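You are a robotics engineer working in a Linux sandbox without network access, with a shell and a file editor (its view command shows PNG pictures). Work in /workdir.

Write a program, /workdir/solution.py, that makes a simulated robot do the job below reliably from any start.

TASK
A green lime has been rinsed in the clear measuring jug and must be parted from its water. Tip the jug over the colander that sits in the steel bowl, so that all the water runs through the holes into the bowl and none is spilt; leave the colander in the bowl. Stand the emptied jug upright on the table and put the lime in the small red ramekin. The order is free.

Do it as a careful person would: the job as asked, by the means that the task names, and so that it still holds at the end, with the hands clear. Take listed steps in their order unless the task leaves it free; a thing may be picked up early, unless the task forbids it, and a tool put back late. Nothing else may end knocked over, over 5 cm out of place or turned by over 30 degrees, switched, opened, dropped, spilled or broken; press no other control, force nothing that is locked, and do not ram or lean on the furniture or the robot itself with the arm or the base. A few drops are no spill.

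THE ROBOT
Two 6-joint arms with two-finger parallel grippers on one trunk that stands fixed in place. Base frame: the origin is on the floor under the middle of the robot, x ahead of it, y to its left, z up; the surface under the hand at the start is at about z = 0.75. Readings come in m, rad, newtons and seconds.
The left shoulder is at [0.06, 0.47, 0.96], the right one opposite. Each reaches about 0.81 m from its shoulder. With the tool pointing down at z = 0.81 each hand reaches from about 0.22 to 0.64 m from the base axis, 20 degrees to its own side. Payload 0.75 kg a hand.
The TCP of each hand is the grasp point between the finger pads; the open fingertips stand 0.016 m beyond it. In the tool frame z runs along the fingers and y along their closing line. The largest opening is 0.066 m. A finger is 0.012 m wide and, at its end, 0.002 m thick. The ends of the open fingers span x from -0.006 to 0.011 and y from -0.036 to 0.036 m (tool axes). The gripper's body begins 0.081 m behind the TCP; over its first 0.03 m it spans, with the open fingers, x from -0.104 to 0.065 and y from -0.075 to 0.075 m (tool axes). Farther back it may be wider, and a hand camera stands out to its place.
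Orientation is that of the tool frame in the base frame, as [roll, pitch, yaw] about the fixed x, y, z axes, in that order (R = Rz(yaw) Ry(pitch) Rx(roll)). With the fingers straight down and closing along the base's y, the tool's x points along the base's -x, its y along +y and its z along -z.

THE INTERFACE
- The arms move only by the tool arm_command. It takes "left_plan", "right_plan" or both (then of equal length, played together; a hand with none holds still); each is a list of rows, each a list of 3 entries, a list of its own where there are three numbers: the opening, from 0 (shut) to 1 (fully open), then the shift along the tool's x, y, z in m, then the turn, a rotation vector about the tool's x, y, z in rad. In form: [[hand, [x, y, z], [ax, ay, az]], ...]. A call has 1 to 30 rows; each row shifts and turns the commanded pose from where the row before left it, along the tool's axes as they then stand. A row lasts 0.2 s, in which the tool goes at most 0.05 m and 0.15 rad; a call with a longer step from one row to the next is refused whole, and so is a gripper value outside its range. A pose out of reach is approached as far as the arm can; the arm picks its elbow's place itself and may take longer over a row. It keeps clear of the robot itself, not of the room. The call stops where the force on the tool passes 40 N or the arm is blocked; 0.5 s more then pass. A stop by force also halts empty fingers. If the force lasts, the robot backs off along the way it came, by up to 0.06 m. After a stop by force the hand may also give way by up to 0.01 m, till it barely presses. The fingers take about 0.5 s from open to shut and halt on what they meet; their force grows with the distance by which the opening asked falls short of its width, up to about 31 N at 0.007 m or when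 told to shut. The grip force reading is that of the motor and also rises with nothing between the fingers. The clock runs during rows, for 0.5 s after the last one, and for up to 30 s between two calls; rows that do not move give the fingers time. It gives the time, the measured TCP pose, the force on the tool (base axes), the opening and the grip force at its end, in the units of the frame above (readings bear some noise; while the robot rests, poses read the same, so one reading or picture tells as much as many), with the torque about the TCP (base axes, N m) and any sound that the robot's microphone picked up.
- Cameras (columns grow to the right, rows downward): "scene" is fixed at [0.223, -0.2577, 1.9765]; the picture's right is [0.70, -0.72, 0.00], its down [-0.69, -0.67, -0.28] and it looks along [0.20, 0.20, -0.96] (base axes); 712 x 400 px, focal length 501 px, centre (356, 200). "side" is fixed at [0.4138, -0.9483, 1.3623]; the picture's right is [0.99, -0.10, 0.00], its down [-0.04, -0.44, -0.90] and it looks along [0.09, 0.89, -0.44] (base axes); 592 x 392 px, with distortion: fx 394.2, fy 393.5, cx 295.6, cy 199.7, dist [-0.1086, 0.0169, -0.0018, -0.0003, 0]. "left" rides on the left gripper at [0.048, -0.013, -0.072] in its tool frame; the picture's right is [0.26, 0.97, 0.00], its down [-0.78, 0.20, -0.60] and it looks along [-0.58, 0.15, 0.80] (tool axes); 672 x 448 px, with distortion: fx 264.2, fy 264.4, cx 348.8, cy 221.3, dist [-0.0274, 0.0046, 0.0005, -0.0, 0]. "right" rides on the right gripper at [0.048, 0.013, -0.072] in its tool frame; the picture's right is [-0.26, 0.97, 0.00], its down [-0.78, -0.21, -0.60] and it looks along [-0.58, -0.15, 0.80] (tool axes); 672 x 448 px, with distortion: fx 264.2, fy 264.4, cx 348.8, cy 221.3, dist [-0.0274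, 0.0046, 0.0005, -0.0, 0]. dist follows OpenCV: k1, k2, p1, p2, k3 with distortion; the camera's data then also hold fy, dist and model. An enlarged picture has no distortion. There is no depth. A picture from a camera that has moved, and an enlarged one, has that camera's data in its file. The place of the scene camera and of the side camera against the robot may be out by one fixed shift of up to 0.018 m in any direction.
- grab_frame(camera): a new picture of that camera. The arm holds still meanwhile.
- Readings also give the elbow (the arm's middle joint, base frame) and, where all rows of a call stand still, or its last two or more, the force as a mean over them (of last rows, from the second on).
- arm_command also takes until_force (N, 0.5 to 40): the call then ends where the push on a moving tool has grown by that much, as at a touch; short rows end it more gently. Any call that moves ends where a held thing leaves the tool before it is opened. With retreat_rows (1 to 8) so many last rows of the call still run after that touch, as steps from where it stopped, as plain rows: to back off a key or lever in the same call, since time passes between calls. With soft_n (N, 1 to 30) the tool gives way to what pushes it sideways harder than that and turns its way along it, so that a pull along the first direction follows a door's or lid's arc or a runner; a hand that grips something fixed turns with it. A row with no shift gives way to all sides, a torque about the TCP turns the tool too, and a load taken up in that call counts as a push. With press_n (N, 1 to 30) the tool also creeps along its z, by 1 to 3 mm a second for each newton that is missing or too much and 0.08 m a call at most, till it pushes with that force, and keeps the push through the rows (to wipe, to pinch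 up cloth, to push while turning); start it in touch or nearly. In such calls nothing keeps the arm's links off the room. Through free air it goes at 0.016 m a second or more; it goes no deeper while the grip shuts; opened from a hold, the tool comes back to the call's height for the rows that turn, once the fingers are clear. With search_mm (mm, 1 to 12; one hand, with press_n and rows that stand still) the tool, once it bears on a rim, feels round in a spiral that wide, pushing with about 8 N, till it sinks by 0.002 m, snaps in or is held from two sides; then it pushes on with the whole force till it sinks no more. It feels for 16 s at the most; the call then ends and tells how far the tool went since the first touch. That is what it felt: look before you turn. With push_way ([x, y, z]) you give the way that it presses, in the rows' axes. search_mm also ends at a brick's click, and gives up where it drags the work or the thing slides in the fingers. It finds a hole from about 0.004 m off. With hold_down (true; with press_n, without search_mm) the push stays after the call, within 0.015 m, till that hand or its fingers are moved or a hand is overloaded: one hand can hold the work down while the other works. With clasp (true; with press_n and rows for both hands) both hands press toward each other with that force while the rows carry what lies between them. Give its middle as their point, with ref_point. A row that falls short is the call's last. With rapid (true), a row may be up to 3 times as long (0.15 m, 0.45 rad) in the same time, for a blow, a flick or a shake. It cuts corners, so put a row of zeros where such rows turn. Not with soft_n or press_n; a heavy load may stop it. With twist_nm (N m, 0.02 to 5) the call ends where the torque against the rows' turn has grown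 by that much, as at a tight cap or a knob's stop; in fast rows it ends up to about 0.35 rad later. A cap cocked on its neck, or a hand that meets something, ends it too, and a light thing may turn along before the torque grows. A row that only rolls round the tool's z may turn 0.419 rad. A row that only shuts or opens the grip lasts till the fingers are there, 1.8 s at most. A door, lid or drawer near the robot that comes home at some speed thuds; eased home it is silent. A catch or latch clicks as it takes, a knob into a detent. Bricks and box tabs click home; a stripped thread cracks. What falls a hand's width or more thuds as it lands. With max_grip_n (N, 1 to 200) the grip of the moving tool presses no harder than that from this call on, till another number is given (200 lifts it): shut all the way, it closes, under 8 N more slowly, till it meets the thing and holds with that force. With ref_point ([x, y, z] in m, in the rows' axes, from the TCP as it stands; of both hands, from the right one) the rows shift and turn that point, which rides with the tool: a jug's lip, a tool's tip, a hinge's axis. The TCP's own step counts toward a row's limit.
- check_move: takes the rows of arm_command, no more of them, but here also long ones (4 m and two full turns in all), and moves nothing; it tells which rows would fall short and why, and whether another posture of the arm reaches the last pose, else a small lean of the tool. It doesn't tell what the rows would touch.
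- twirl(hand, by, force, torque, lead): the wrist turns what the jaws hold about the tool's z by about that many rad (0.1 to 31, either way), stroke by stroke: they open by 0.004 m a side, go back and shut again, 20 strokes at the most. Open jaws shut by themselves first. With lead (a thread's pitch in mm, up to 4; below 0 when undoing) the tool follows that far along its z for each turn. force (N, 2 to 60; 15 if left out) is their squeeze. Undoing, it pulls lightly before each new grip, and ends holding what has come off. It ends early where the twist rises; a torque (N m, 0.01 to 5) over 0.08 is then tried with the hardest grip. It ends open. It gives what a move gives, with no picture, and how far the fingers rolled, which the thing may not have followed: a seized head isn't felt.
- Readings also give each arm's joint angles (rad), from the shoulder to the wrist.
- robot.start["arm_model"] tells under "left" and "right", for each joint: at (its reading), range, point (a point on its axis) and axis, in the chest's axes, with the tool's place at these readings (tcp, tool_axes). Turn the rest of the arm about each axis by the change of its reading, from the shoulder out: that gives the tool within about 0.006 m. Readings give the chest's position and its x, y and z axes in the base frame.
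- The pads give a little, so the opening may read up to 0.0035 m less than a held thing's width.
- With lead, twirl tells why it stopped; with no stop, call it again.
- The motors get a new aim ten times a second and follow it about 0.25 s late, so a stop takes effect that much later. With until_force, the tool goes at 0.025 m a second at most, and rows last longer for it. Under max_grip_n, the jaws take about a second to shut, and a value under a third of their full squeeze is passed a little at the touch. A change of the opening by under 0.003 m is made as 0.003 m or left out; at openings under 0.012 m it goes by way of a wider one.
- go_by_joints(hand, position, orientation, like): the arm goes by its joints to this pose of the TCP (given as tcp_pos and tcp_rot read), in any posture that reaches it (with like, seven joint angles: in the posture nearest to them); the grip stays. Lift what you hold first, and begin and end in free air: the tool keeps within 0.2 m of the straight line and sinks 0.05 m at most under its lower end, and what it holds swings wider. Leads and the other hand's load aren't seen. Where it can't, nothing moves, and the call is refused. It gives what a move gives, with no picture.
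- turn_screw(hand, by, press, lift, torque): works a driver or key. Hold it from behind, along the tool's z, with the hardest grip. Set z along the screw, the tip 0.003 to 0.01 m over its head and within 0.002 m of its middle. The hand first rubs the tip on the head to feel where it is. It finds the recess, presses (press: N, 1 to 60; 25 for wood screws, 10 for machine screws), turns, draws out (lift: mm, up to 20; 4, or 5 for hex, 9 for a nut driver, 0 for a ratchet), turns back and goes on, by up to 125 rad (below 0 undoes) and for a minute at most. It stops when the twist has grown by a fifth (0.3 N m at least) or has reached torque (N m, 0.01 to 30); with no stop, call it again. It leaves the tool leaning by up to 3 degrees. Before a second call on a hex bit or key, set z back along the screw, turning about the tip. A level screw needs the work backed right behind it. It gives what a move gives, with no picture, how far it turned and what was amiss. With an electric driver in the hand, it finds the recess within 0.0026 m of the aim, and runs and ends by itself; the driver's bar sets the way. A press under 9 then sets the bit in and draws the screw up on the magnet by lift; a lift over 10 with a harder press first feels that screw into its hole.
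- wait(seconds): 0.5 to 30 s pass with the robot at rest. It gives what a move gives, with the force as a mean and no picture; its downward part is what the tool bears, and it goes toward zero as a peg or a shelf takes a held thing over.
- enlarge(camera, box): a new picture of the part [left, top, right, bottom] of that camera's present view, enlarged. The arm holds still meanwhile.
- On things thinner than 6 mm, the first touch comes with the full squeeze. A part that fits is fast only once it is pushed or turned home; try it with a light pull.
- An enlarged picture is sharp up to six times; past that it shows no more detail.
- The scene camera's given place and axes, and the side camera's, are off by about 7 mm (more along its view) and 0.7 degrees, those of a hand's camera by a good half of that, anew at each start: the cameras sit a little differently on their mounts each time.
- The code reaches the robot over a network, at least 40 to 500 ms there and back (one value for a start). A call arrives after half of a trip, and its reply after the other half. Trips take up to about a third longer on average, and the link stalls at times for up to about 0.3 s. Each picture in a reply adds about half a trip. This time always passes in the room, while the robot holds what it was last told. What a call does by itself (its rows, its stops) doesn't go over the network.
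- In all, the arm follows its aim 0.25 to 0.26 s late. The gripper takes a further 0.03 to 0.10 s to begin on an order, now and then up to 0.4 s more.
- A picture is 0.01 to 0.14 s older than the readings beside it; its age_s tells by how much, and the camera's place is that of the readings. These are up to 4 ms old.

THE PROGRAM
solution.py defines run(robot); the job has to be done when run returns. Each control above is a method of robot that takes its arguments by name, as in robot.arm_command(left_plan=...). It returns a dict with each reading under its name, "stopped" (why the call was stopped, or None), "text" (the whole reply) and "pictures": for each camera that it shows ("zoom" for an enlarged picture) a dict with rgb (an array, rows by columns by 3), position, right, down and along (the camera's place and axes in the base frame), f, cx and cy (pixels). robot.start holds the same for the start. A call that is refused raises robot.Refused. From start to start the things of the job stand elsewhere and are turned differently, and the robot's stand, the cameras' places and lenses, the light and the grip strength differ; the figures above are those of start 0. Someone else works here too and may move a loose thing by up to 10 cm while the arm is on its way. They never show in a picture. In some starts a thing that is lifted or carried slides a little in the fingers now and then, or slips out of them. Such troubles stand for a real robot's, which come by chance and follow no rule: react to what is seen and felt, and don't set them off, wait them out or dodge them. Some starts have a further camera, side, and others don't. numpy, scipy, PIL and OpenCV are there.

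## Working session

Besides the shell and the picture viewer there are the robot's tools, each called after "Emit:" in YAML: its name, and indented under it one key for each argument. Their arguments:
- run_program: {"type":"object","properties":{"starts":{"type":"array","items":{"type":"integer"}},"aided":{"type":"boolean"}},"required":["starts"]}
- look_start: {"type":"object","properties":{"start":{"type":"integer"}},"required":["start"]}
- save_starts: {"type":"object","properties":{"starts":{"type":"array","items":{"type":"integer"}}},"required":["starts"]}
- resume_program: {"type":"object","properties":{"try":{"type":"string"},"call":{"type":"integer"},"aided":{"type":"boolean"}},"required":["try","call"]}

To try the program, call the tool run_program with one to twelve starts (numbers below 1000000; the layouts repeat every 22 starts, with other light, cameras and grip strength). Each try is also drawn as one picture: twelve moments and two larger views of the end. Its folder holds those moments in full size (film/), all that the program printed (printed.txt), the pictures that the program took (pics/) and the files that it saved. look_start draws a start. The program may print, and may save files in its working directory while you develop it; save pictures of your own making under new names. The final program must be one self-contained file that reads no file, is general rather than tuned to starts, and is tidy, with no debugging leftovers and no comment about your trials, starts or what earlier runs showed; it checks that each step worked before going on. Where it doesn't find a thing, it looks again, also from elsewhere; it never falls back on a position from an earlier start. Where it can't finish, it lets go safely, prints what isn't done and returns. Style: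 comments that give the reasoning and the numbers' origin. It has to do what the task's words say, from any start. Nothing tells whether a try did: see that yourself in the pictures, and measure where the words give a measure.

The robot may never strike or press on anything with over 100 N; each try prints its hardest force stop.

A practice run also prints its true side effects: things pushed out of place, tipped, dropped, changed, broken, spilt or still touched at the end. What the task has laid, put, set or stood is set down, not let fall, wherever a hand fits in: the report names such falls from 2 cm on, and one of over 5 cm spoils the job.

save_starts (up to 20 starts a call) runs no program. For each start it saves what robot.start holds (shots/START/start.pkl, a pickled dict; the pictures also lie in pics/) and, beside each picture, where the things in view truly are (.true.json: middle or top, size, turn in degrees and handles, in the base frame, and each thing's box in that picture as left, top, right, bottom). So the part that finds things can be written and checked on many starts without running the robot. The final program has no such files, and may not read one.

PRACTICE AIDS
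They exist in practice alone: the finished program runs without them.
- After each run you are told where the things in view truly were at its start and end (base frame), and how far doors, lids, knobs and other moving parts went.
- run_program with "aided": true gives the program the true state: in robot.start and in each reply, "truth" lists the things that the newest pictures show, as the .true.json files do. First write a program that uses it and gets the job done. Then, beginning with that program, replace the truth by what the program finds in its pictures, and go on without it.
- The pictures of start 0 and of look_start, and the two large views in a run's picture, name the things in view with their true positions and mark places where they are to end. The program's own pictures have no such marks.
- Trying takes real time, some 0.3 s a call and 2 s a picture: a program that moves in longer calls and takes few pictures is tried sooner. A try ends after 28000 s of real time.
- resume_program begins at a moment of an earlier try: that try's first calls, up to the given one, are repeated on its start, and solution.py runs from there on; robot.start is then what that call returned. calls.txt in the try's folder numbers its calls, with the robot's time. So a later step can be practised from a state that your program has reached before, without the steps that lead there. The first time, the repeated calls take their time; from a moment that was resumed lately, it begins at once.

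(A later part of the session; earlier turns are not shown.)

```bash
cd /workdir; ls -la . dev runs shots | head -100; cat dev/core.py
```

```text
.:
total 32
drwxr-xr-x  7 agent agent 4096 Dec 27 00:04 .
drwxr-xr-x 22 root  root  4096 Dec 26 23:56 ..
drwxr-xr-x  2 agent agent 4096 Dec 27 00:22 dev
drwxr-xr-x  2 agent agent 4096 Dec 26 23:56 pics
drwxr-xr-x  6 agent agent 4096 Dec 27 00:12 runs
drwxr-xr-x 42 agent agent 4096 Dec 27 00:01 shots
-rw-r--r--  1 agent agent 3994 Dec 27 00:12 solution.py
drwxr-xr-x  3 agent agent 4096 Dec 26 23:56 start0

dev:
total 4276
drwxr-xr-x 2 agent agent    4096 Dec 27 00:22 .
drwxr-xr-x 7 agent agent    4096 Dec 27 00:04 ..
-rw-r--r-- 1 agent agent     956 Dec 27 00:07 common.py
-rw-r--r-- 1 agent agent   10921 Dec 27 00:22 core.py
-rw-r--r-- 1 agent agent     704 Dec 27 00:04 e1.py
-rw-r--r-- 1 agent agent    2229 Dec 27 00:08 e2.py
-rw-r--r-- 1 agent agent    1405 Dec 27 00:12 e3.py
-rw-r--r-- 1 agent agent    1267 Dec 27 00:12 kin.py
-rw-r--r-- 1 agent agent    2589 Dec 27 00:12 lib.py
-rw-r--r-- 1 agent agent 2377472 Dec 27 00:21 m1.png
-rw-r--r-- 1 agent agent 1917202 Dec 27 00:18 m2.png
-rw-r--r-- 1 agent agent     771 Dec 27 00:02 mont.py
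-rw-r--r-- 1 agent agent     613 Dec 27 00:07 t1.py
-rw-r--r-- 1 agent agent     649 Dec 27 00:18 t2.py
-rw-r--r-- 1 agent agent    1164 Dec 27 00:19 t3.py
-rw-r--r-- 1 agent agent    1215 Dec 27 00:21 t4.py
-rw-r--r-- 1 agent agent     903 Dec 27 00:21 t5.py
-rw-r--r-- 1 agent agent     658 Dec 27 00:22 t6.py
-rw-r--r-- 1 agent agent     711 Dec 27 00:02 table.py

runs:
total 24
drwxr-xr-x 6 agent agent 4096 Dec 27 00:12 .
drwxr-xr-x 7 agent agent 4096 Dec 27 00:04 ..
drwxr-xr-x 4 agent agent 4096 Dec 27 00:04 003_start0
drwxr-xr-x 4 agent agent 4096 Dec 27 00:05 004_start0
drwxr-xr-x 4 agent agent 4096 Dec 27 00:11 005_start0
drwxr-xr-x 4 agent agent 4096 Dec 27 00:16 006_start0

shots:
total 168
drwxr-xr-x 42 agent agent 4096 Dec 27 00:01 .
drwxr-xr-x  7 agent agent 4096 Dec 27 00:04 ..
drwxr-xr-x  3 agent agent 4096 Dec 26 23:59 0
drwxr-xr-x  3 agent agent 4096 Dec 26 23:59 1
drwxr-xr-x  3 agent agent 4096 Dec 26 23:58 10
drwxr-xr-x  3 agent agent 4096 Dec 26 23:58 11
drwxr-xr-x  3 agent agent 4096 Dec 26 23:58 12
drwxr-xr-x  3 agent agent 4096 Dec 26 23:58 13
drwxr-xr-x  3 agent agent 4096 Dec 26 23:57 14
drwxr-xr-x  3 agent agent 4096 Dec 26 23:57 15
drwxr-xr-x  3 agent agent 4096 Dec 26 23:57 16
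drwxr-xr-x  3 agent agent 4096 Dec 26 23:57 17
drwxr-xr-x  3 agent agent 4096 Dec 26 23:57 18
drwxr-xr-x  3 agent agent 4096 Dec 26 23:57 19
drwxr-xr-x  3 agent agent 4096 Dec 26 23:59 2
drwxr-xr-x  3 agent agent 4096 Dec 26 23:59 20
drwxr-xr-x  3 agent agent 4096 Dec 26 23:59 21
drwxr-xr-x  3 agent agent 4096 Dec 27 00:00 22
drwxr-xr-x  3 agent agent 4096 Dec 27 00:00 23
drwxr-xr-x  3 agent agent 4096 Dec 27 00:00 24
drwxr-xr-x  3 agent agent 4096 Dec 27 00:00 25
drwxr-xr-x  3 agent agent 4096 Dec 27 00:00 26
drwxr-xr-x  3 agent agent 4096 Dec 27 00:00 27
drwxr-xr-x  3 agent agent 4096 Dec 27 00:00 28
drwxr-xr-x  3 agent agent 4096 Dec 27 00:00 29
drwxr-xr-x  3 agent agent 4096 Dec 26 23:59 3
drwxr-xr-x  3 agent agent 4096 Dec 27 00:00 30
drwxr-xr-x  3 agent agent 4096 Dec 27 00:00 31
drwxr-xr-x  3 agent agent 4096 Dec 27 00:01 32
drwxr-xr-x  3 agent agent 4096 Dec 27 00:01 33
drwxr-xr-x  3 agent agent 4096 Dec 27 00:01 34
drwxr-xr-x  3 agent agent 4096 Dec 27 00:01 35
drwxr-xr-x  3 agent agent 4096 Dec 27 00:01 36
drwxr-xr-x  3 agent agent 4096 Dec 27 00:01 37
drwxr-xr-x  3 agent agent 4096 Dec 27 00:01 38
drwxr-xr-x  3 agent agent 4096 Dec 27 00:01 39
drwxr-xr-x  3 agent agent 4096 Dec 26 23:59 4
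drwxr-xr-x  3 agent agent 4096 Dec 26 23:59 5
drwxr-xr-x  3 agent agent 4096 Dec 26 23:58 6
drwxr-xr-x  3 agent agent 4096 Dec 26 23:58 7
drwxr-xr-x  3 agent agent 4096 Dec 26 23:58 8
drwxr-xr-x  3 agent agent 4096 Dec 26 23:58 9
import numpy as np, cv2
from scipy.spatial.transform import Rotation as Rot
X,Y,Z=np.eye(3)
TABLE=0.75; JUG_TOP=0.895; COL_TOP=0.887; COL_FLOOR=0.786
def rot(axis,angle):
    return Rot.from_rotvec(np.asarray(axis,float)*angle).as_matrix()
def rotvec(R): return Rot.from_matrix(R).as_rotvec()
def unit(v): return v/np.linalg.norm(v)
def flat(v): return np.array([v[0],v[1],0.0])
def heading(v): return np.arctan2(v[1],v[0])
def wrap(a): return (a+np.pi)%(2*np.pi)-np.pi
STRAIGHT=np.array([[0,0,1],[0,1,0],[-1,0,0.]])
def aim(head,pitch,roll=0.0):
    return Rot.from_euler('ZYX',[head,pitch,roll]).as_matrix()@STRAIGHT
class Stopped(Exception): pass
class Arm:
    LEAD=np.radians([0,0.95,0.5,0,0,0])
    def __init__(self,robot,side,model=None):
        self.robot,self.side=robot,side
        start=robot.start if robot else model
        self.shoulder=np.array([0.06,0.47 if side=='left' else -0.47,0.96])
        self.upper,self.fore,self.hand=0.3058,0.30,0.1997
        self.reply=start
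        self.sent=self.pose(); self.goal=self.pose()
        self.opening=float(np.clip(start[side+'_grip_width']/0.066,0,1))
        self.drift=np.zeros(6); self.sense=np.zeros(6)
    def pose(self):
        return np.array(self.reply[self.side+'_tcp_pos']),Rot.from_euler('xyz',self.reply[self.side+'_tcp_rot']).as_matrix()
    def width(self): return self.reply[self.side+'_grip_width']
    def stretch(self,p,R):
        return np.linalg.norm(p-self.hand*R[...,2]-self.shoulder,axis=-1)
    def joints(self,p,R):
        w=p-self.hand*R[...,2]-self.shoulder
        d=np.minimum(np.linalg.norm(w,axis=-1),self.upper+self.fore-1e-4)
        rise=np.arctan2(w[...,2],np.hypot(w[...,0],w[...,1]))
        up=rise+np.arccos((self.upper**2+d*d-self.fore**2)/(2*self.upper*d))
        fore=rise-np.arccos((self.fore**2+d*d-self.upper**2)/(2*self.fore*d))
        waist=np.arctan2(w[...,1],w[...,0])
        F=Rot.from_euler('ZY',np.stack([waist,-fore],-1)).as_matrix()
        M=np.swapaxes(F,-1,-2)@R@STRAIGHT.T
        return np.stack([waist,-up,up-fore,np.arctan2(M[...,1,0],-M[...,2,0]),np.arccos(np.clip(M[...,0,0],-1,1)),np.arctan2(M[...,0,1],M[...,0,2])],-1)
    def place(self,q):
        U=Rot.from_euler('ZY',[q[0],q[1]]).as_matrix(); F=Rot.from_euler('ZY',[q[0],q[1]+q[2]]).as_matrix()
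        R=F@Rot.from_euler('XYX',q[3:]).as_matrix()@STRAIGHT
        return self.shoulder+self.upper*U[:,0]+self.fore*F[:,0]+self.hand*R[:,2],R
    @staticmethod
    def between(a,b,step,turn):
        rv=rotvec(a[1].T@b[1])
        n=int(max(1,np.ceil(np.linalg.norm(b[0]-a[0])/step),np.ceil(np.linalg.norm(rv)/turn)))
        return [(a[0]+(b[0]-a[0])*k/n,a[1]@rot(rv,k/n)) for k in range(1,n+1)]
    def send(self,poses,**options):
        q_before=self.joints(*self.pose()); rows=[]; sent=self.sent
        for p,R in poses:
            q=self.joints(p,R)
            self.sense=np.where(abs(q-q_before)>0.002,np.sign(q-q_before),self.sense); q_before=q
            p,R=self.place(q+self.sense*self.LEAD)
            p,R=p+self.drift[:3],rot(self.drift[3:],1)@R
            w=p-self.hand*R[:,2]-self.shoulder
            p=p-unit(w)*max(0,np.linalg.norm(w)-0.603)
            for nxt in self.between(sent,(p,R),0.048,0.145):
                rows.append(([self.opening,(sent[1].T@(nxt[0]-sent[0])).tolist(),rotvec(sent[1].T@nxt[1]).tolist()],nxt)); sent=nxt
        for k in range(0,len(rows),30):
            part=rows[k:k+30]
            self.reply=self.robot.arm_command(**{self.side+'_plan':[r[0] for r in part]},**options)
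            self.sent=part[-1][1]
            for l in self.reply['text'].split('\n'):
                if not l.startswith(('t:','left_','right_','chest','left joints','right joints','stops so')): print('   TEXT',l)
            if self.reply['stopped']:
                self.sent=self.pose(); return False
        return True
    def follow(self,way,step=0.03,turn=0.12,learn=True,**options):
        poses=[];at=self.goal
        for w in way: poses+=self.between(at,w,step,turn); at=w
        poses.append(at)
        for attempt in range(8):
            if self.send(poses,**options): break
            p,R=self.pose()
            k=int(np.argmin([np.linalg.norm(a-p)+0.1*np.linalg.norm(rotvec(b@R.T)) for a,b in poses]))
            poses=poses[min(k+1,len(poses)-1):]
        else: raise Stopped()
        self.goal=at
        e=self.error()
        if learn: self.drift=np.clip(self.drift+0.8*e,-np.repeat([0.025,0.08],3),np.repeat([0.025,0.08],3))
        r=self.reply;h=self.side
        print(f"t={r['t']} {h[0]} p={self.pose()[0]} e={np.round(e[:3]*1000,1)} {np.round(np.degrees(e[3:]),1)} drift={np.round(self.drift[:3]*1000)} D={self.stretch(*at):.3f} s={self.sense[1:3]} |F|={np.linalg.norm(r[h+'_ft_force']):.0f} Fz={r[h+'_ft_force'][2]} w={self.width()} q={np.round(self.joints(*self.pose())[3:],2)}")
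    def error(self):
        p,R=self.pose(); return np.r_[self.goal[0]-p,rotvec(self.goal[1]@R.T)]
    def go(self,p,R=None,**k): self.follow([(np.array(p,float),self.goal[1] if R is None else R)],**k)
    def swing(self,p,R,**k):
        a,b=self.joints(*self.goal),self.joints(np.array(p,float),R)
        n=int(np.ceil(max(np.abs(b-a).max()/0.1,1)))
        self.follow([self.place(a+(b-a)*i/n) for i in range(1,n+1)],step=0.045,turn=0.14,**k)
    def settle(self,tol=0.002,tries=4):
        for _ in range(tries):
            if np.linalg.norm(self.error()[:3])<tol: break
            self.follow([self.goal])
    def grip(self,opening,n=2,**options):
        self.opening=opening
        self.reply=self.robot.arm_command(**{self.side+'_plan':[[opening,[0,0,0],[0,0,0]]]*n},**options)
        print('grip',opening,self.width(),self.reply[self.side+'_grip_force'],self.reply['stopped'])
def box(x,y,z,n=3):
    g=np.stack(np.meshgrid(*[np.linspace(*a,n) for a in (x,y,z)]),-1).reshape(-1,3); return g
def ring(r,z,n=24):
    a=np.arange(n)*2*np.pi/n; return np.stack([r*np.cos(a),r*np.sin(a),np.full(n,z)],-1)
def hand_body(side):
    s=-1 if side=='left' else 1
    return np.vstack([box((-0.03,0.03),(-0.075,0.075),(-0.115,-0.081)),box((0.04,0.066),(s*0.003,s*0.029),(-0.1,-0.07),2),
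      box((-0.104,-0.06),(-0.022,0.022),(-0.135,-0.095),2),box((-0.03,0.03),(-0.028,0.028),(-0.17,-0.13),2),ring(0.04,-0.2,8)])
JUG_POINTS=np.vstack([ring(0.06,0),ring(0.051,-0.145),[[0.072,0,0],[-0.102,0,-0.015],[-0.102,0,-0.11]]])
LIP=np.array([0.072,0,0])
def pinch(phi,beta,depth=0.02):
    """tool pose in the jug frame (x spout, z up)"""
    R=aim(np.pi/2+phi,beta)
    return 0.057*R[:,1]-depth*Z,R


TILTS=np.radians([0,15,30,45,55,62,69,76,83,90,97,105,112,120])
LEEWAY=np.array([9,9,9,0.12,0.075,0.06,0.055,0.05,0.05,0.045,0.045,0.045,0.045,0.045])
SKEW=np.radians(25)
def pour_path(arm,jug,grasp,bowl,sigma,easy=0.57,leeway=LEEWAY):
    u=unit(flat(bowl-arm.shoulder)); s=rot(Z,-sigma)@u
    gp,gR=grasp
    pts=np.vstack([JUG_POINTS,gp+hand_body(arm.side)@gR.T])-LIP
    yaw0=heading(jug[1][:,0]); dyaw=wrap(heading(s)-SKEW-yaw0)
    lip0=flat(jug[0]+jug[1]@LIP); centre=flat(bowl)
    f=np.minimum(TILTS/TILTS[3],1)
    Q=Rot.from_rotvec(np.outer(yaw0+f*dyaw,Z)).as_matrix()@Rot.from_rotvec(np.outer(TILTS,rot(Z,SKEW)@Y)).as_matrix()
    lip=lip0+np.outer(f,centre-0.03*s-lip0)+np.outer(COL_TOP+0.025-(Q[:,2]@pts.T).min(1),Z)
    p,R=lip+Q@(gp-LIP),Q@gR
    w=p-arm.hand*R[:,:,2]-arm.shoulder
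    out=np.hypot(w[:,0],w[:,1])
    pull=np.maximum(out-np.sqrt(easy**2-w[:,2]**2),0)
    off=(lip-centre-(pull/out)[:,None]*w)*[1,1,0]
    off*=np.minimum(1,leeway/np.linalg.norm(off,axis=1))[:,None]
    p=p+(centre+off-lip)*[1,1,0]
    return p,R,lip[:,2],off
def plan_pour(arm,jug,bowl):
    best=None
    for phi in (40,48,56,64):
        for beta in (45,50,55,60,65,75):
            g=pinch(*np.radians([phi,beta]))
            for sig in (80,95,110,125):
                p,R,lz,off=pour_path(arm,jug,g,bowl,np.radians(sig))
                p=np.vstack([jug[0]+jug[1]@g[0],p]);R=np.vstack([(jug[1]@g[1])[None],R]);q=arm.joints(p,R)
                D=arm.stretch(p,R).max()
                cost=2*max(D-0.57,0)+0.4*np.linalg.norm(off[5:],axis=1).mean()+0.5*(lz[-4]-0.912)+0.1*max(0,0.45-q[:,4].min())+0.2*max(0,np.abs(q[:,3]).max()-2.7)+0.2*max(0,q[:,4].max()-1.9)+0.0004*abs(65-beta)+0.0001*abs(phi-45)
                if best is None or cost<best[0]: best=(cost,g,np.radians(sig),(phi,beta,sig,D))
    print('pour plan',best[0],best[3]); return best[1],best[2]
INSIDE=np.array([[0,0.786],[0.056,0.786],[0.070,0.80],[0.084,0.82],[0.094,0.84],[0.101,0.86],[0.107,0.887],[0.150,0.887],[0.152,0.87],[0.1521,0.75],[2,0.75]])
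def room(P,bowl):
    r=np.hypot(P[...,0]-bowl[0],P[...,1]-bowl[1]); z=P[...,2]; d=np.full(r.shape,9.0)
    for a,b in zip(INSIDE[:-1],INSIDE[1:]):
        v=b-a; t=np.clip(((r-a[0])*v[0]+(z-a[1])*v[1])/(v@v),0,1)
        d=np.minimum(d,np.hypot(r-a[0]-t*v[0],z-a[1]-t*v[1]))
    return np.where(z<np.interp(r,INSIDE[:,0],INSIDE[:,1]),-d,d)
def fingers(gap):
    return np.array([[0.002+a*w,b*(gap/2+t),z] for z,w,t in((0.016,0.006,0.003),(-0.01,0.012,0.009),(-0.05,0.022,0.021)) for a in(-1,1) for b in(-1,1)])
def postures(arm,target,leans):
    head=heading(target-arm.shoulder)
    lean=np.array([[0,0,0]]+[[l*np.cos(a),l*np.sin(a),0] for l in np.radians(leans) for a in head+np.arange(16)*np.pi/8])
    rolls=np.radians(np.arange(-165,166,15))
    R=Rot.from_rotvec(lean).as_matrix()[:,None]@np.array([aim(head-r,np.pi/2) for r in rolls])[None]
    return R.reshape(-1,3,3)
def way_up(arm,p,R,rise):
    up=Z-R[...,1]*R[...,2,1,None]
    p=p+rise*up/np.linalg.norm(up,axis=-1,keepdims=True)
    w=p-arm.hand*R[...,2]-arm.shoulder
    out=np.hypot(w[...,0],w[...,1])
    return p-(np.maximum(out-np.sqrt(0.598**2-w[...,2]**2),0)/out)[...,None]*w*[1,1,0]
def plan_hand(arm,target,bowl,gap,axis=None,lean_cost=0.01):
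    R=postures(arm,target,(7,14,21,28,35,42))
    p=target-0.003*R[:,:,2]
    q=arm.joints(p,R);D=arm.stretch(p,R)
    ok=(D<0.596)&(q[:,4]>0.35)&(q[:,4]<2.0)&(np.abs(q[:,5])<2.85)&(np.abs(q[:,3])<2.0)
    R,p,q,D=R[ok],p[ok],q[ok],D[ok]
    body=hand_body(arm.side)@R.transpose(0,2,1); tips=fingers(gap)@R.transpose(0,2,1)
    cb=np.full(len(R),9.0);cf=cb.copy()
    for rise in (0,0.025,0.05,0.08):
        at=way_up(arm,p,R,rise)[:,None]
        B=at+body
        cb=np.minimum(cb,np.minimum(room(B,bowl),np.minimum(B[...,2]-0.82,np.hypot(np.maximum(B[...,0]-0.18,0),np.maximum(B[...,2]-0.84,0)))).min(1))
        cf=np.minimum(cf,room(at+tips,bowl).min(1))
    lean=np.arccos(-R[:,2,2])
    span=np.zeros(len(R)) if axis is None else np.hypot(0.047,0.0357*(R[:,:,1]@axis))-0.047
    cost=np.maximum(0.02-cb,0)+2*np.maximum(0.006-cb,0)+2*np.maximum(0.006-cf,0)+1.2*span+0.2*np.maximum(D-0.56,0)+lean_cost*lean+0.001*np.abs(q[:,5])
    k=np.argmin(cost)
    print('hand plan cost %.4f body %.3f fingers %.3f span %.3f D %.3f lean %.0f roll %.0f'%(cost[k],cb[k],cf[k],span[k],D[k],np.degrees(lean[k]),np.degrees(q[k,5])))
    return p[k],R[k]
```

```bash
cd /workdir; cat dev/common.py dev/lib.py dev/mont.py dev/e3.py; cat shots/0/pics/*scene*.true.json | head -80; cat start0/pics/000_left.json
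```

```text
import json,pickle,glob,sys,cv2,numpy as np
def load(s):
    d=pickle.load(open(f'/workdir/shots/{s}/start.pkl','rb'))
    T={};B={}
    for f in glob.glob(f'/workdir/shots/{s}/pics/*.true.json'):
        cam=f.split('000_')[1].split('.')[0];B[cam]={}
        for t in json.load(open(f))['things']:
            T[t['name']]=t
            if 'box' in t: B[cam][t['name']]=t['box']
    return d,T,B
def loadpic(f):
    c=json.load(open(f.replace('.png','.json')))
    for k in('position','right','down','along','dist'):
        if k in c: c[k]=np.array(c[k],float)
    c['rgb']=cv2.imread(f)[:,:,::-1].copy(); return c
def project(c,P):
    d=np.atleast_2d(P)-c['position']; z=d@c['along']; x=d@c['right']/z; y=d@c['down']/z
    if 'dist' in c:
        k1,k2,p1,p2,k3=c['dist']; r2=x*x+y*y; g=1+k1*r2+k2*r2**2+k3*r2**3
        x,y=x*g+2*p1*x*y+p2*(r2+2*x*x), y*g+p1*(r2+2*y*y)+2*p2*x*y
    return np.stack([c['cx']+c['f']*x,c['cy']+c.get('fy',c['f'])*y],-1)
import numpy as np, time, pickle
from scipy.spatial.transform import Rotation as Rot
def pose(r,h): return np.array(r[h+'_tcp_pos']), Rot.from_euler('xyz',r[h+'_tcp_rot']).as_matrix()
def rot(axis,a): 
    axis=np.array(axis,float); return Rot.from_rotvec(axis/np.linalg.norm(axis)*a).as_matrix()
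X,Y,Z=np.eye(3)
DOWN=np.diag([-1.,1,-1])
def proj(c,P):
    d=np.array(P)-c['position']; z=d@c['along']
    return c['cx']+c['f']*(d@c['right'])/z, c['cy']+c['f']*(d@c['down'])/z
class Arm:
    def __init__(s,robot,h):
        s.robot=robot;s.h=h;s.last=robot.start;s.p,s.R=pose(robot.start,h);s.g=1.0 if robot.start[h+'_grip_width']>0.06 else 0.0
    def rows(s,way,step=0.04,ang=0.12):
        rows=[];p0,R0=s.p,s.R
        for p1,R1 in way:
            p1=np.array(p1,float)
            rv=Rot.from_matrix(R0.T@R1).as_rotvec()
            n=int(max(1,np.ceil(np.linalg.norm(p1-p0)/step),np.ceil(np.linalg.norm(rv)/ang)))
            R=R0
            for i in range(n):
                rows.append([s.g,(R.T@(p1-p0)/n).tolist(),(rv/n).tolist()]); R=R@Rot.from_rotvec(rv/n).as_matrix()
            p0,R0=p1,R1
        return rows,p0,R0
    def path(s,way,step=0.04,ang=0.12,**k):
        rows,p,R=s.rows(way,step,ang)
        for i in range(0,len(rows),30):
            r=s.robot.arm_command(**{s.h+'_plan':rows[i:i+30]},**k); s.last=r
            if r['stopped']:
                print('STOP',r['stopped']); s.p,s.R=pose(r,s.h); s.show(); return r
        s.p,s.R=p,R
        s.show()
        return r
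    def go(s,p,R=None,**k): return s.path([(p,s.R if R is None else R)],**k)
    def grip(s,g,n=2,**k):
        s.g=g; r=s.robot.arm_command(**{s.h+'_plan':[[g,[0,0,0],[0,0,0]]]*n},**k); s.last=r; s.show(); return r
    def show(s):
        r=s.last;h=s.h;p,R=pose(r,h)
        for l in r['text'].split('\n'):
            if not l.startswith(('t:','left_','right_','chest','left joints','right joints')): print('   TEXT',l)
        print(f"t={r['t']} {h} p={np.round(p,4)} err={np.round((p-s.p)*1000,1)} rerr={np.round(np.degrees(Rot.from_matrix(R@s.R.T).as_rotvec()),1)} F={r[h+'_ft_force']} T={r[h+'_wrist_torque']} w={r[h+'_grip_width']} gf={r[h+'_grip_force']} q={r[h+'_joint angles']}", [ (k,v) for k,v in r.items() if 'sound' in k or 'heard' in k])
def truth(r): return {t['name']:t for t in r['truth']}
def zoom(robot,cam,P,size):
    c=robot.start['pictures'][cam]; u,v=proj(c,P); w=size*c['f']/((np.array(P)-c['position'])@c['along'])/2
    H,W=c['rgb'].shape[:2]
    return robot.enlarge(camera=cam,box=[int(max(0,u-w*W/H)),int(max(0,v-w)),int(min(W,u+w*W/H)),int(min(H,v+w))])
import sys,cv2,numpy as np
def mont(files,out,cols=3,scale=1.0,labels=None):
    ims=[cv2.imread(f) if isinstance(f,str) else f for f in files]
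    ims=[cv2.resize(i,None,fx=scale,fy=scale,interpolation=cv2.INTER_AREA) for i in ims]
    h=max(i.shape[0] for i in ims);w=max(i.shape[1] for i in ims)
    rows=(len(ims)+cols-1)//cols
    M=np.zeros((rows*h,cols*w,3),np.uint8)
    for k,i in enumerate(ims):
        i=i.copy()
        lab=labels[k] if labels else (files[k][-28:] if isinstance(files[k],str) else str(k))
        cv2.putText(i,str(lab),(4,14),0,0.45,(0,255,255),1)
        M[k//cols*h:k//cols*h+i.shape[0],k%cols*w:k%cols*w+i.shape[1]]=i
    cv2.imwrite(out,M)
if __name__=='__main__':
    mont(sys.argv[4:],sys.argv[1],int(sys.argv[2]),float(sys.argv[3]))
def run(robot):
    A=Arm(robot,'right');B=Arm(robot,'left')
    A.go([0.34,-0.15,1.05],DOWN); A.go([0.3,-0.42,1.1],DOWN)
    r=robot.enlarge(camera='scene',box=[200,115,410,235])
    r=robot.enlarge(camera='side',box=[180,150,340,256])
    C=np.array([0.416,0.084,0.887]);S=np.array([0.06,0.47,0.96])
    u=C-S;u[2]=0;u/=np.linalg.norm(u);yaw=np.arctan2(u[1],u[0])
    R=rot(Z,yaw)@DOWN
    for d,z in((0.0,1.0),(0.0,0.93),(-0.06,0.95)):
        B.go(C*[1,1,0]+d*u+z*Z,R); robot.grab_frame(camera='left')
    B.go(C*[1,1,0]-0.04*u+1.0*Z,R@rot(Y,0.0)); 
    B.go(C*[1,1,0]-0.04*u+1.0*Z,rot(Z,yaw)@rot(Y,0.3)@DOWN); robot.grab_frame(camera='left')
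    R=rot(Z,yaw)@rot(Y,-0.35)@DOWN
    def W(D,el): return S+D*(np.cos(el)*u+np.sin(el)*Z)+0.2*R[:,2]
    print('slow steps')
    B.go(W(0.5,0.33),R)
    for D in (0.54,0.57,0.59,0.6,0.59,0.57,0.54,0.5): B.go(W(D,0.33),step=0.01)
    print('fast')
    B.go(W(0.6,0.33)); B.go(W(0.5,0.33))
    print('down-in')
    B.go(W(0.595,0.45)); B.go(W(0.56,0.35),step=0.02);B.go(W(0.5,0.3),step=0.02)
    print('up-in')
    B.go(W(0.595,0.3)); B.go(W(0.56,0.45),step=0.02);B.go(W(0.5,0.6),step=0.02)
    print('joints')
    B.go(W(0.598,0.33))
    r=robot.go_by_joints(hand='left',position=W(0.48,0.45).tolist(),orientation=Rot.from_matrix(R).as_euler('xyz').tolist());print(r['text'])
    B.p=W(0.48,0.45)
    print('beyond')
    B.go(W(0.63,0.33));B.go(W(0.5,0.33))
{"time_s": 0.0, "things": [{"name": "measuring jug", "centre": [0.38, -0.178, 0.822], "size": [0.173, 0.12, 0.145], "yaw": 90.0, "tilt": 0, "foot_top_z": [0.75, 0.895], "handles": [[0.38, -0.098, 0.83]], "box": [346, 238, 410, 300]}, {"name": "steel mixing bowl", "centre": [0.42, 0.087, 0.812], "size": [0.26, 0.256, 0.125], "yaw": 90.0, "tilt": 0, "foot_top_z": [0.75, 0.875], "box": [249, 123, 361, 221]}, {"name": "side table top", "top": [0.52, 0.03, 0.75], "size": [0.88, 0.62], "yaw": 90.0}, {"name": "lime", "centre": [0.38, -0.193, 0.777], "size": [0.059, 0.048, 0.046], "yaw": 90.0, "tilt": 0, "foot_top_z": [0.754, 0.8], "box": [369, 265, 391, 288]}, {"name": "ramekin", "centre": [0.467, 0.321, 0.773], "size": [0.09, 0.088, 0.046], "yaw": -117.0, "tilt": 0, "foot_top_z": [0.75, 0.796], "box": [240, 97, 277, 135]}, {"name": "colander", "centre": [0.42, 0.087, 0.824], "size": [0.3, 0.236, 0.125], "yaw": 90.0, "tilt": 0, "foot_top_z": [0.762, 0.887], "handles": [[0.42, 0.234, 0.883], [0.42, -0.06, 0.883]], "box": [252, 125, 358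, 224]}]}{"position": [0.2561, 0.1705, 1.1939], "right": [-0.255, 0.9669, 0.0112], "down": [0.7796, 0.1987, 0.594], "along": [0.572, 0.1601, -0.8044], "f": 264.2, "cx": 348.8, "cy": 221.3, "fy": 264.4, "dist": [-0.0274, 0.0046, 0.0005, -0.0, 0], "model": "radial", "age_s": 0.028}
```

```bash
cd /workdir; ls runs/005_start0 runs/005_start0/pics runs/006_start0/pics; python3 dev/mont.py dev/m1.png 2 1.0 start0/pics/000_scene.png start0/pics/000_side.png start0/pics/000_left.png start0/pics/000_right.png
```

```text
runs/005_start0:
calls.txt
film
film.png
pics
printed.txt
solution.py

runs/005_start0/pics:
000_left.json
000_left.png
000_right.json
000_right.png
000_scene.json
000_scene.png
000_side.json
000_side.png
003_right.json
003_right.png
006_right.json
006_right.png
007_zoom.json
007_zoom.png
009_right.json
009_right.png
010_zoom.json
010_zoom.png
012_zoom.json
012_zoom.png
015_right.json
015_right.png
016_zoom.json
016_zoom.png
018_zoom.json
018_zoom.png
021_zoom.json
021_zoom.png
023_zoom.json
023_zoom.png
025_zoom.json
025_zoom.png
026_right.json
026_right.png
029_zoom.json
029_zoom.png
030_right.json
030_right.png
033_zoom.json
033_zoom.png
035_zoom.json
035_zoom.png
037_zoom.json
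037_zoom.png
038_right.json
038_right.png
040_zoom.json
040_zoom.png
043_zoom.json
043_zoom.png
047_right.json
047_right.png
048_zoom.json
048_zoom.png
052_zoom.json
052_zoom.png
056_zoom.json
056_zoom.png

runs/006_start0/pics:
059_zoom.json
059_zoom.png
060_zoom.json
060_zoom.png
063_left.json
063_left.png
065_left.json
065_left.png
067_left.json
067_left.png
071_left.json
071_left.png
```

View /workdir/dev/m1.png

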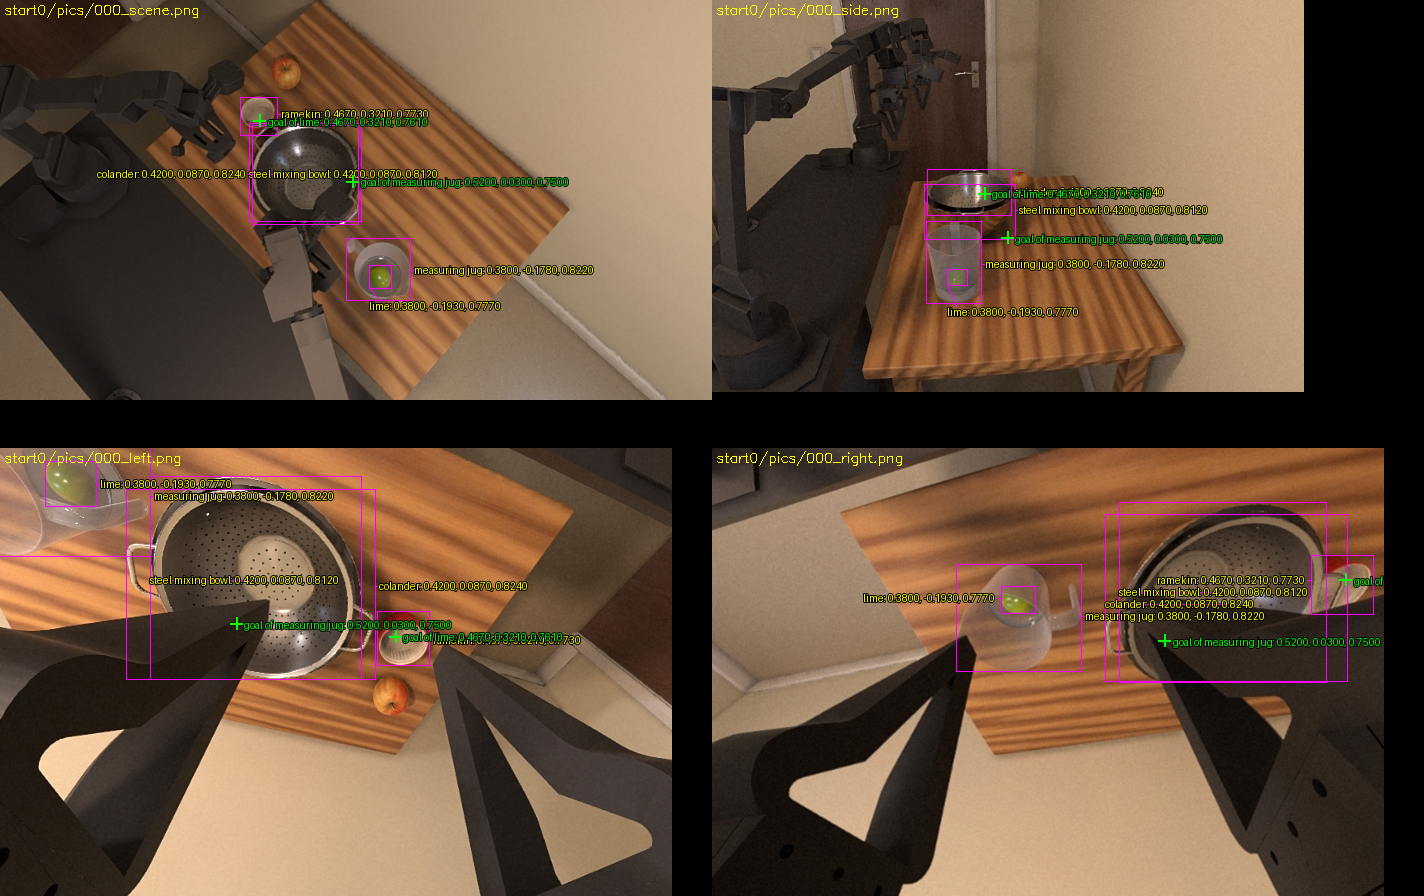

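```bash
cd /workdir; P=runs/005_start0/pics; Q=runs/006_start0/pics; python3 dev/mont.py dev/m1.png 3 0.9 $P/003_right.png $P/006_right.png $P/009_right.png $P/015_right.png $P/026_right.png $P/047_right.png $Q/063_left.png $Q/065_left.png $Q/067_left.png; cat runs/005_start0/printed.txt | cut -c1-260 | head -70
```

```text
t=1.9 left p=[0.282  0.4194 1.1194] err=[ 2.  -0.6 -0.6] rerr=[-0.2  0.1 -0.1] F=[10.4, -3.2, 7.3] T=[-0.01, -0.31, 0.02] w=0.066 gf=0.0 q=[0.22, -0.414, 0.0, 1.782, 0.005, 1.775, 0.218] []
t=4.2 right p=[ 0.3366 -0.1532  0.9703] err=[-0.2  0.5 -4. ] rerr=[-0.8  0.8 -0.2] F=[8.0, 13.6, 0.4] T=[-0.41, 0.09, -0.16] w=0.066 gf=0.0 q=[0.956, -0.084, 0.0, 2.133, -0.476, 0.492, 0.698] []
t=6.5 right p=[ 0.3486 -0.143   0.8888] err=[1.3 3.3 9.8] rerr=[ 1.1 -0.6 -0.2] F=[-1.2, 3.2, 4.5] T=[-0.28, -0.12, -0.29] w=0.066 gf=0.0 q=[0.946, 0.126, 0.0, 2.225, -1.134, 0.236, 1.388] []
    {'measur': ([0.38, -0.178, 0.822], 90.0, 0, [0.75, 0.895]), 'lime': ([0.38, -0.193, 0.777], 90.0, 0, [0.754, 0.8])}
t=9.0 right p=[ 0.3511 -0.1449  0.8881] err=[3.8 1.4 9.1] rerr=[ 0.5 -1.   0.3] F=[-1.3, -0.9, 4.9] T=[-0.61, -0.28, -0.32] w=0.0035 gf=30.9 q=[0.937, 0.127, 0.0, 2.225, -1.136, 0.232, 1.37] []
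    {'measur': ([0.376, -0.168, 0.824], 94.0, 3, [0.746, 0.903]), 'lime': ([0.379, -0.186, 0.78], 95.0, 3, [0.755, 0.805])}
t=11.1 right p=[ 0.343  -0.1507  0.892 ] err=[ -4.3  -4.4 -17. ] rerr=[-1.4  2.  -0.5] F=[2.4, -1.6, -15.6] T=[0.51, 0.05, 0.25] w=0.0032 gf=30.9 q=[0.941, 0.098, 0.0, 2.215, -0.801, 0.286, 1.052] []
    {'measur': ([0.366, -0.173, 0.826], 92.0, 2, [0.752, 0.9]), 'lime': ([0.368, -0.183, 0.782], 95.0, 12, [0.751, 0.813])}
t=13.6 right p=[ 0.3467 -0.1456  1.0404] err=[ -0.6   0.7 -18.6] rerr=[-1.4  2.1 -0.4] F=[-0.1, 2.0, -15.5] T=[0.41, -0.1, 0.12] w=0.0028 gf=31.2 q=[0.937, -0.12, 0.0, 1.913, -0.297, 0.744, 0.489] []
    {'measur': ([0.378, -0.167, 0.974], 93.0, 2, [0.897, 1.051]), 'lime': ([0.39, -0.175, 0.929], 98.0, 28, [0.892, 0.965])}
0
t=17.9 right p=[0.3288 0.1572 1.04  ] err=[ 0.5 -5.8 -6. ] rerr=[-0.9  0.6 -0.8] F=[-6.1, -17.4, -6.3] T=[0.39, 0.01, -0.04] w=0.0025 gf=31.3 q=[1.194, 0.932, 0.0, 0.283, -0.098, 1.251, 0.147] []
    {'measur': ([0.369, 0.156, 0.967], 118.0, 4, [0.887, 1.047]), 'lime': ([0.378, 0.149, 0.922], 121.0, 10, [0.893, 0.951])}
25
STOP stopped in row 5 (right hand): the force on the tool passed its limit at 40 N (the readings are from after the stop); the commanded pose is now the measured one
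t=19.7 right p=[0.3332 0.1566 1.0331] err=[0. 0. 0.] rerr=[0. 0. 0.] F=[-13.6, -33.5, -11.8] T=[0.43, -0.02, 0.02] w=0.0025 gf=31.1 q=[1.147, 0.84, 0.0, 0.497, 0.047, 1.105, 0.152] []
    {'measur': ([0.365, 0.159, 0.954], 118.0, 10, [0.867, 1.042]), 'lime': ([0.37, 0.148, 0.906], 125.0, 10, [0.878, 0.934])}
45
STOP stopped in row 3 (right hand): the force on the tool passed its limit at 40 N (the readings are from after the stop); the commanded pose is now the measured one
t=21.7 right p=[0.3377 0.1551 1.0144] err=[0. 0. 0.] rerr=[0. 0. 0.] F=[-15.6, -33.1, -12.4] T=[0.37, -0.06, -0.02] w=0.0025 gf=30.6 q=[1.119, 0.82, 0.0, 0.597, 0.134, 1.033, 0.14] []
    {'measur': ([0.364, 0.161, 0.933], 117.0, 14, [0.839, 1.028]), 'lime': ([0.375, 0.155, 0.884], 125.0, 28, [0.851, 0.916])}
60
STOP stopped in row 4 (right hand): the force on the tool passed its limit at 40 N (the readings are from after the stop); the commanded pose is now the measured one
t=23.4 right p=[0.3406 0.1525 0.9949] err=[0. 0. 0.] rerr=[0. 0. 0.] F=[-13.5, -29.3, -10.5] T=[0.32, -0.1, -0.08] w=0.0025 gf=31.0 q=[1.089, 0.799, 0.0, 0.71, 0.251, 0.949, 0.099] []
    {'measur': ([0.362, 0.159, 0.911], 116.0, 18, [0.81, 1.012]), 'lime': ([0.377, 0.149, 0.858], 122.0, 35, [0.822, 0.893])}
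75
STOP stopped in row 4 (right hand): the force on the tool passed its limit at 40 N (the readings are from after the stop); the commanded pose is now the measured one
t=25.4 right p=[0.3521 0.1439 0.9785] err=[0. 0. 0.] rerr=[0. 0. 0.] F=[-17.9, -29.7, -7.6] T=[0.21, -0.15, -0.16] w=0.0025 gf=31.1 q=[1.033, 0.778, 0.0, 0.827, 0.433, 0.869, -0.002] []
    {'measur': ([0.364, 0.156, 0.89], 114.0, 25, [0.78, 0.999]), 'lime': ([0.376, 0.15, 0.836], 117.0, 45, [0.801, 0.87])}
90
t=30.7 right p=[0.4042 0.0897 1.0474] err=[-4.   4.7  2.7] rerr=[-0.  -0.9  0.3] F=[2.2, 3.0, 3.9] T=[-0.62, -0.1, -0.33] w=0.0023 gf=30.3 q=[0.778, 0.74, 0.0, 1.267, 2.047, 1.077, -0.834] []
    {'measur': ([0.361, 0.164, 0.996], 46.0, 89, [0.894, 1.098]), 'lime': ([0.334, 0.194, 0.958], 81.0, 63, [0.919, 0.997])}
100
t=32.3 right p=[0.4187 0.0754 1.0387] err=[-4.8  5.5  3.9] rerr=[-0.1 -1.   0.3] F=[2.7, 3.9, 3.4] T=[-0.56, -0.11, -0.32] w=0.0023 gf=31.6 q=[0.756, 0.801, 0.0, 1.279, 2.19, 1.197, -0.838] []
    {'measur': ([0.37, 0.154, 1.0], 19.0, 99, [0.889, 1.111]), 'lime': ([0.422, 0.068, 0.91], 63.0, 104, [0.869, 0.951])}
110
t=33.9 right p=[0.4338 0.061  1.0272] err=[-4.9  5.8  1.1] rerr=[-0.1 -0.7  0.2] F=[-8.7, -7.9, 5.4] T=[-0.54, -0.07, -0.26] w=0.0023 gf=30.9 q=[0.74, 0.869, 0.0, 1.279, 2.327, 1.312, -0.813] [('heard', 'thud')]
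    {'measur': ([0.381, 0.144, 1.002], 0.0, 109, [0.883, 1.122]), 'lime': ([0.413, 0.133, 0.811], 46.0, 59, [0.766, 0.855])}
120
t=35.7 right p=[0.4472 0.0479 1.0176] err=[-5.9  6.9 -1.2] rerr=[-0.3 -0.2 -0.1] F=[-16.7, -15.1, 5.9] T=[-0.58, -0.03, -0.2] w=0.0023 gf=30.9 q=[0.737, 0.93, 0.0, 1.274, 2.463, 1.408, -0.763] []
    {'measur': ([0.391, 0.131, 1.008], -9.0, 119, [0.884, 1.132]), 'lime': ([0.413, 0.133, 0.811], 46.0, 59, [0.766, 0.855])}
    {'measur': ([0.391, 0.131, 1.009], -9.0, 119, [0.885, 1.133]), 'lime': ([0.413, 0.133, 0.811], 46.0, 59, [0.766, 0.855])}
t=45.3 right p=[0.3241 0.164  1.0522] err=[-4.2  1.   6.2] rerr=[ 3.1  3.1 -0. ] F=[-5.9, -13.9, -3.4] T=[0.46, 0.01, 0.04] w=0.0023 gf=30.6 q=[1.183, 0.927, 0.0, 0.269, -0.028, 1.225, 0.15] []
t=49.2 right p=[ 0.3444 -0.1417  1.0394] err=[ -2.9   4.6 -19.6] rerr=[2.4 3.9 0.4] F=[9.9, 14.5, 2.7] T=[-0.25, 0.33, -0.11] w=0.0023 gf=30.8 q=[0.915, -0.129, 0.0, 1.934, -0.199, 0.688, 0.435] []
    {'measur': ([0.373, -0.16, 0.964], 94.0, 5, [0.882, 1.046]), 'lime': ([0.412, 0.133, 0.81], 47.0, 60, [0.766, 0.855])}
t=52.0 right p=[ 0.3387 -0.131   0.9027] err=[-8.6 15.3  3.7] rerr=[4.7 1.5 0.7] F=[-1.3, 4.4, 8.9] T=[-0.71, 0.04, -0.44] w=0.0028 gf=31.0 q=[0.953, 0.091, 0.0, 2.217, -0.916, 0.197, 1.208] []
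t=53.6 right p=[ 0.3395 -0.1233  0.8966] err=[-7.8 23.  17.6] rerr=[ 5.8 -0.4  2.2] F=[-5.0, 1.6, 15.3] T=[-0.63, -0.23, -0.26] w=0.0035 gf=31.5 q=[0.963, 0.12, 0.0, 2.225, -1.297, 0.166, 1.573] []
    {'measur': ([0.363, -0.142, 0.822], 96.0, 0, [0.75, 0.895]), 'lime': ([0.412, 0.133, 0.81], 47.0, 60, [0.766, 0.855])}
t=56.0 right p=[ 0.3366 -0.1292  0.8801] err=[-10.7  17.1   1.1] rerr=[4.4 1.5 1.1] F=[-1.0, 3.7, 6.5] T=[-0.84, 0.02, -0.36] w=0.0655 gf=0.0 q=[0.962, 0.15, 0.0, 2.236, -1.283, 0.168, 1.58] []
t=57.3 right p=[ 0.3379 -0.1418  0.9547] err=[ -9.4   4.5 -24.3] rerr=[2.  3.5 0.5] F=[0.0, 0.7, -10.8] T=[0.25, -0.14, 0.15] w=0.066 gf=0.0 q=[0.935, -0.035, 0.0, 2.131, -0.372, 0.415, 0.63] []
    {'measur': ([0.36, -0.148, 0.822], 101.0, 0, [0.75, 0.895]), 'lime': ([0.412, 0.133, 0.81], 47.0, 60, [0.766, 0.855])}
```

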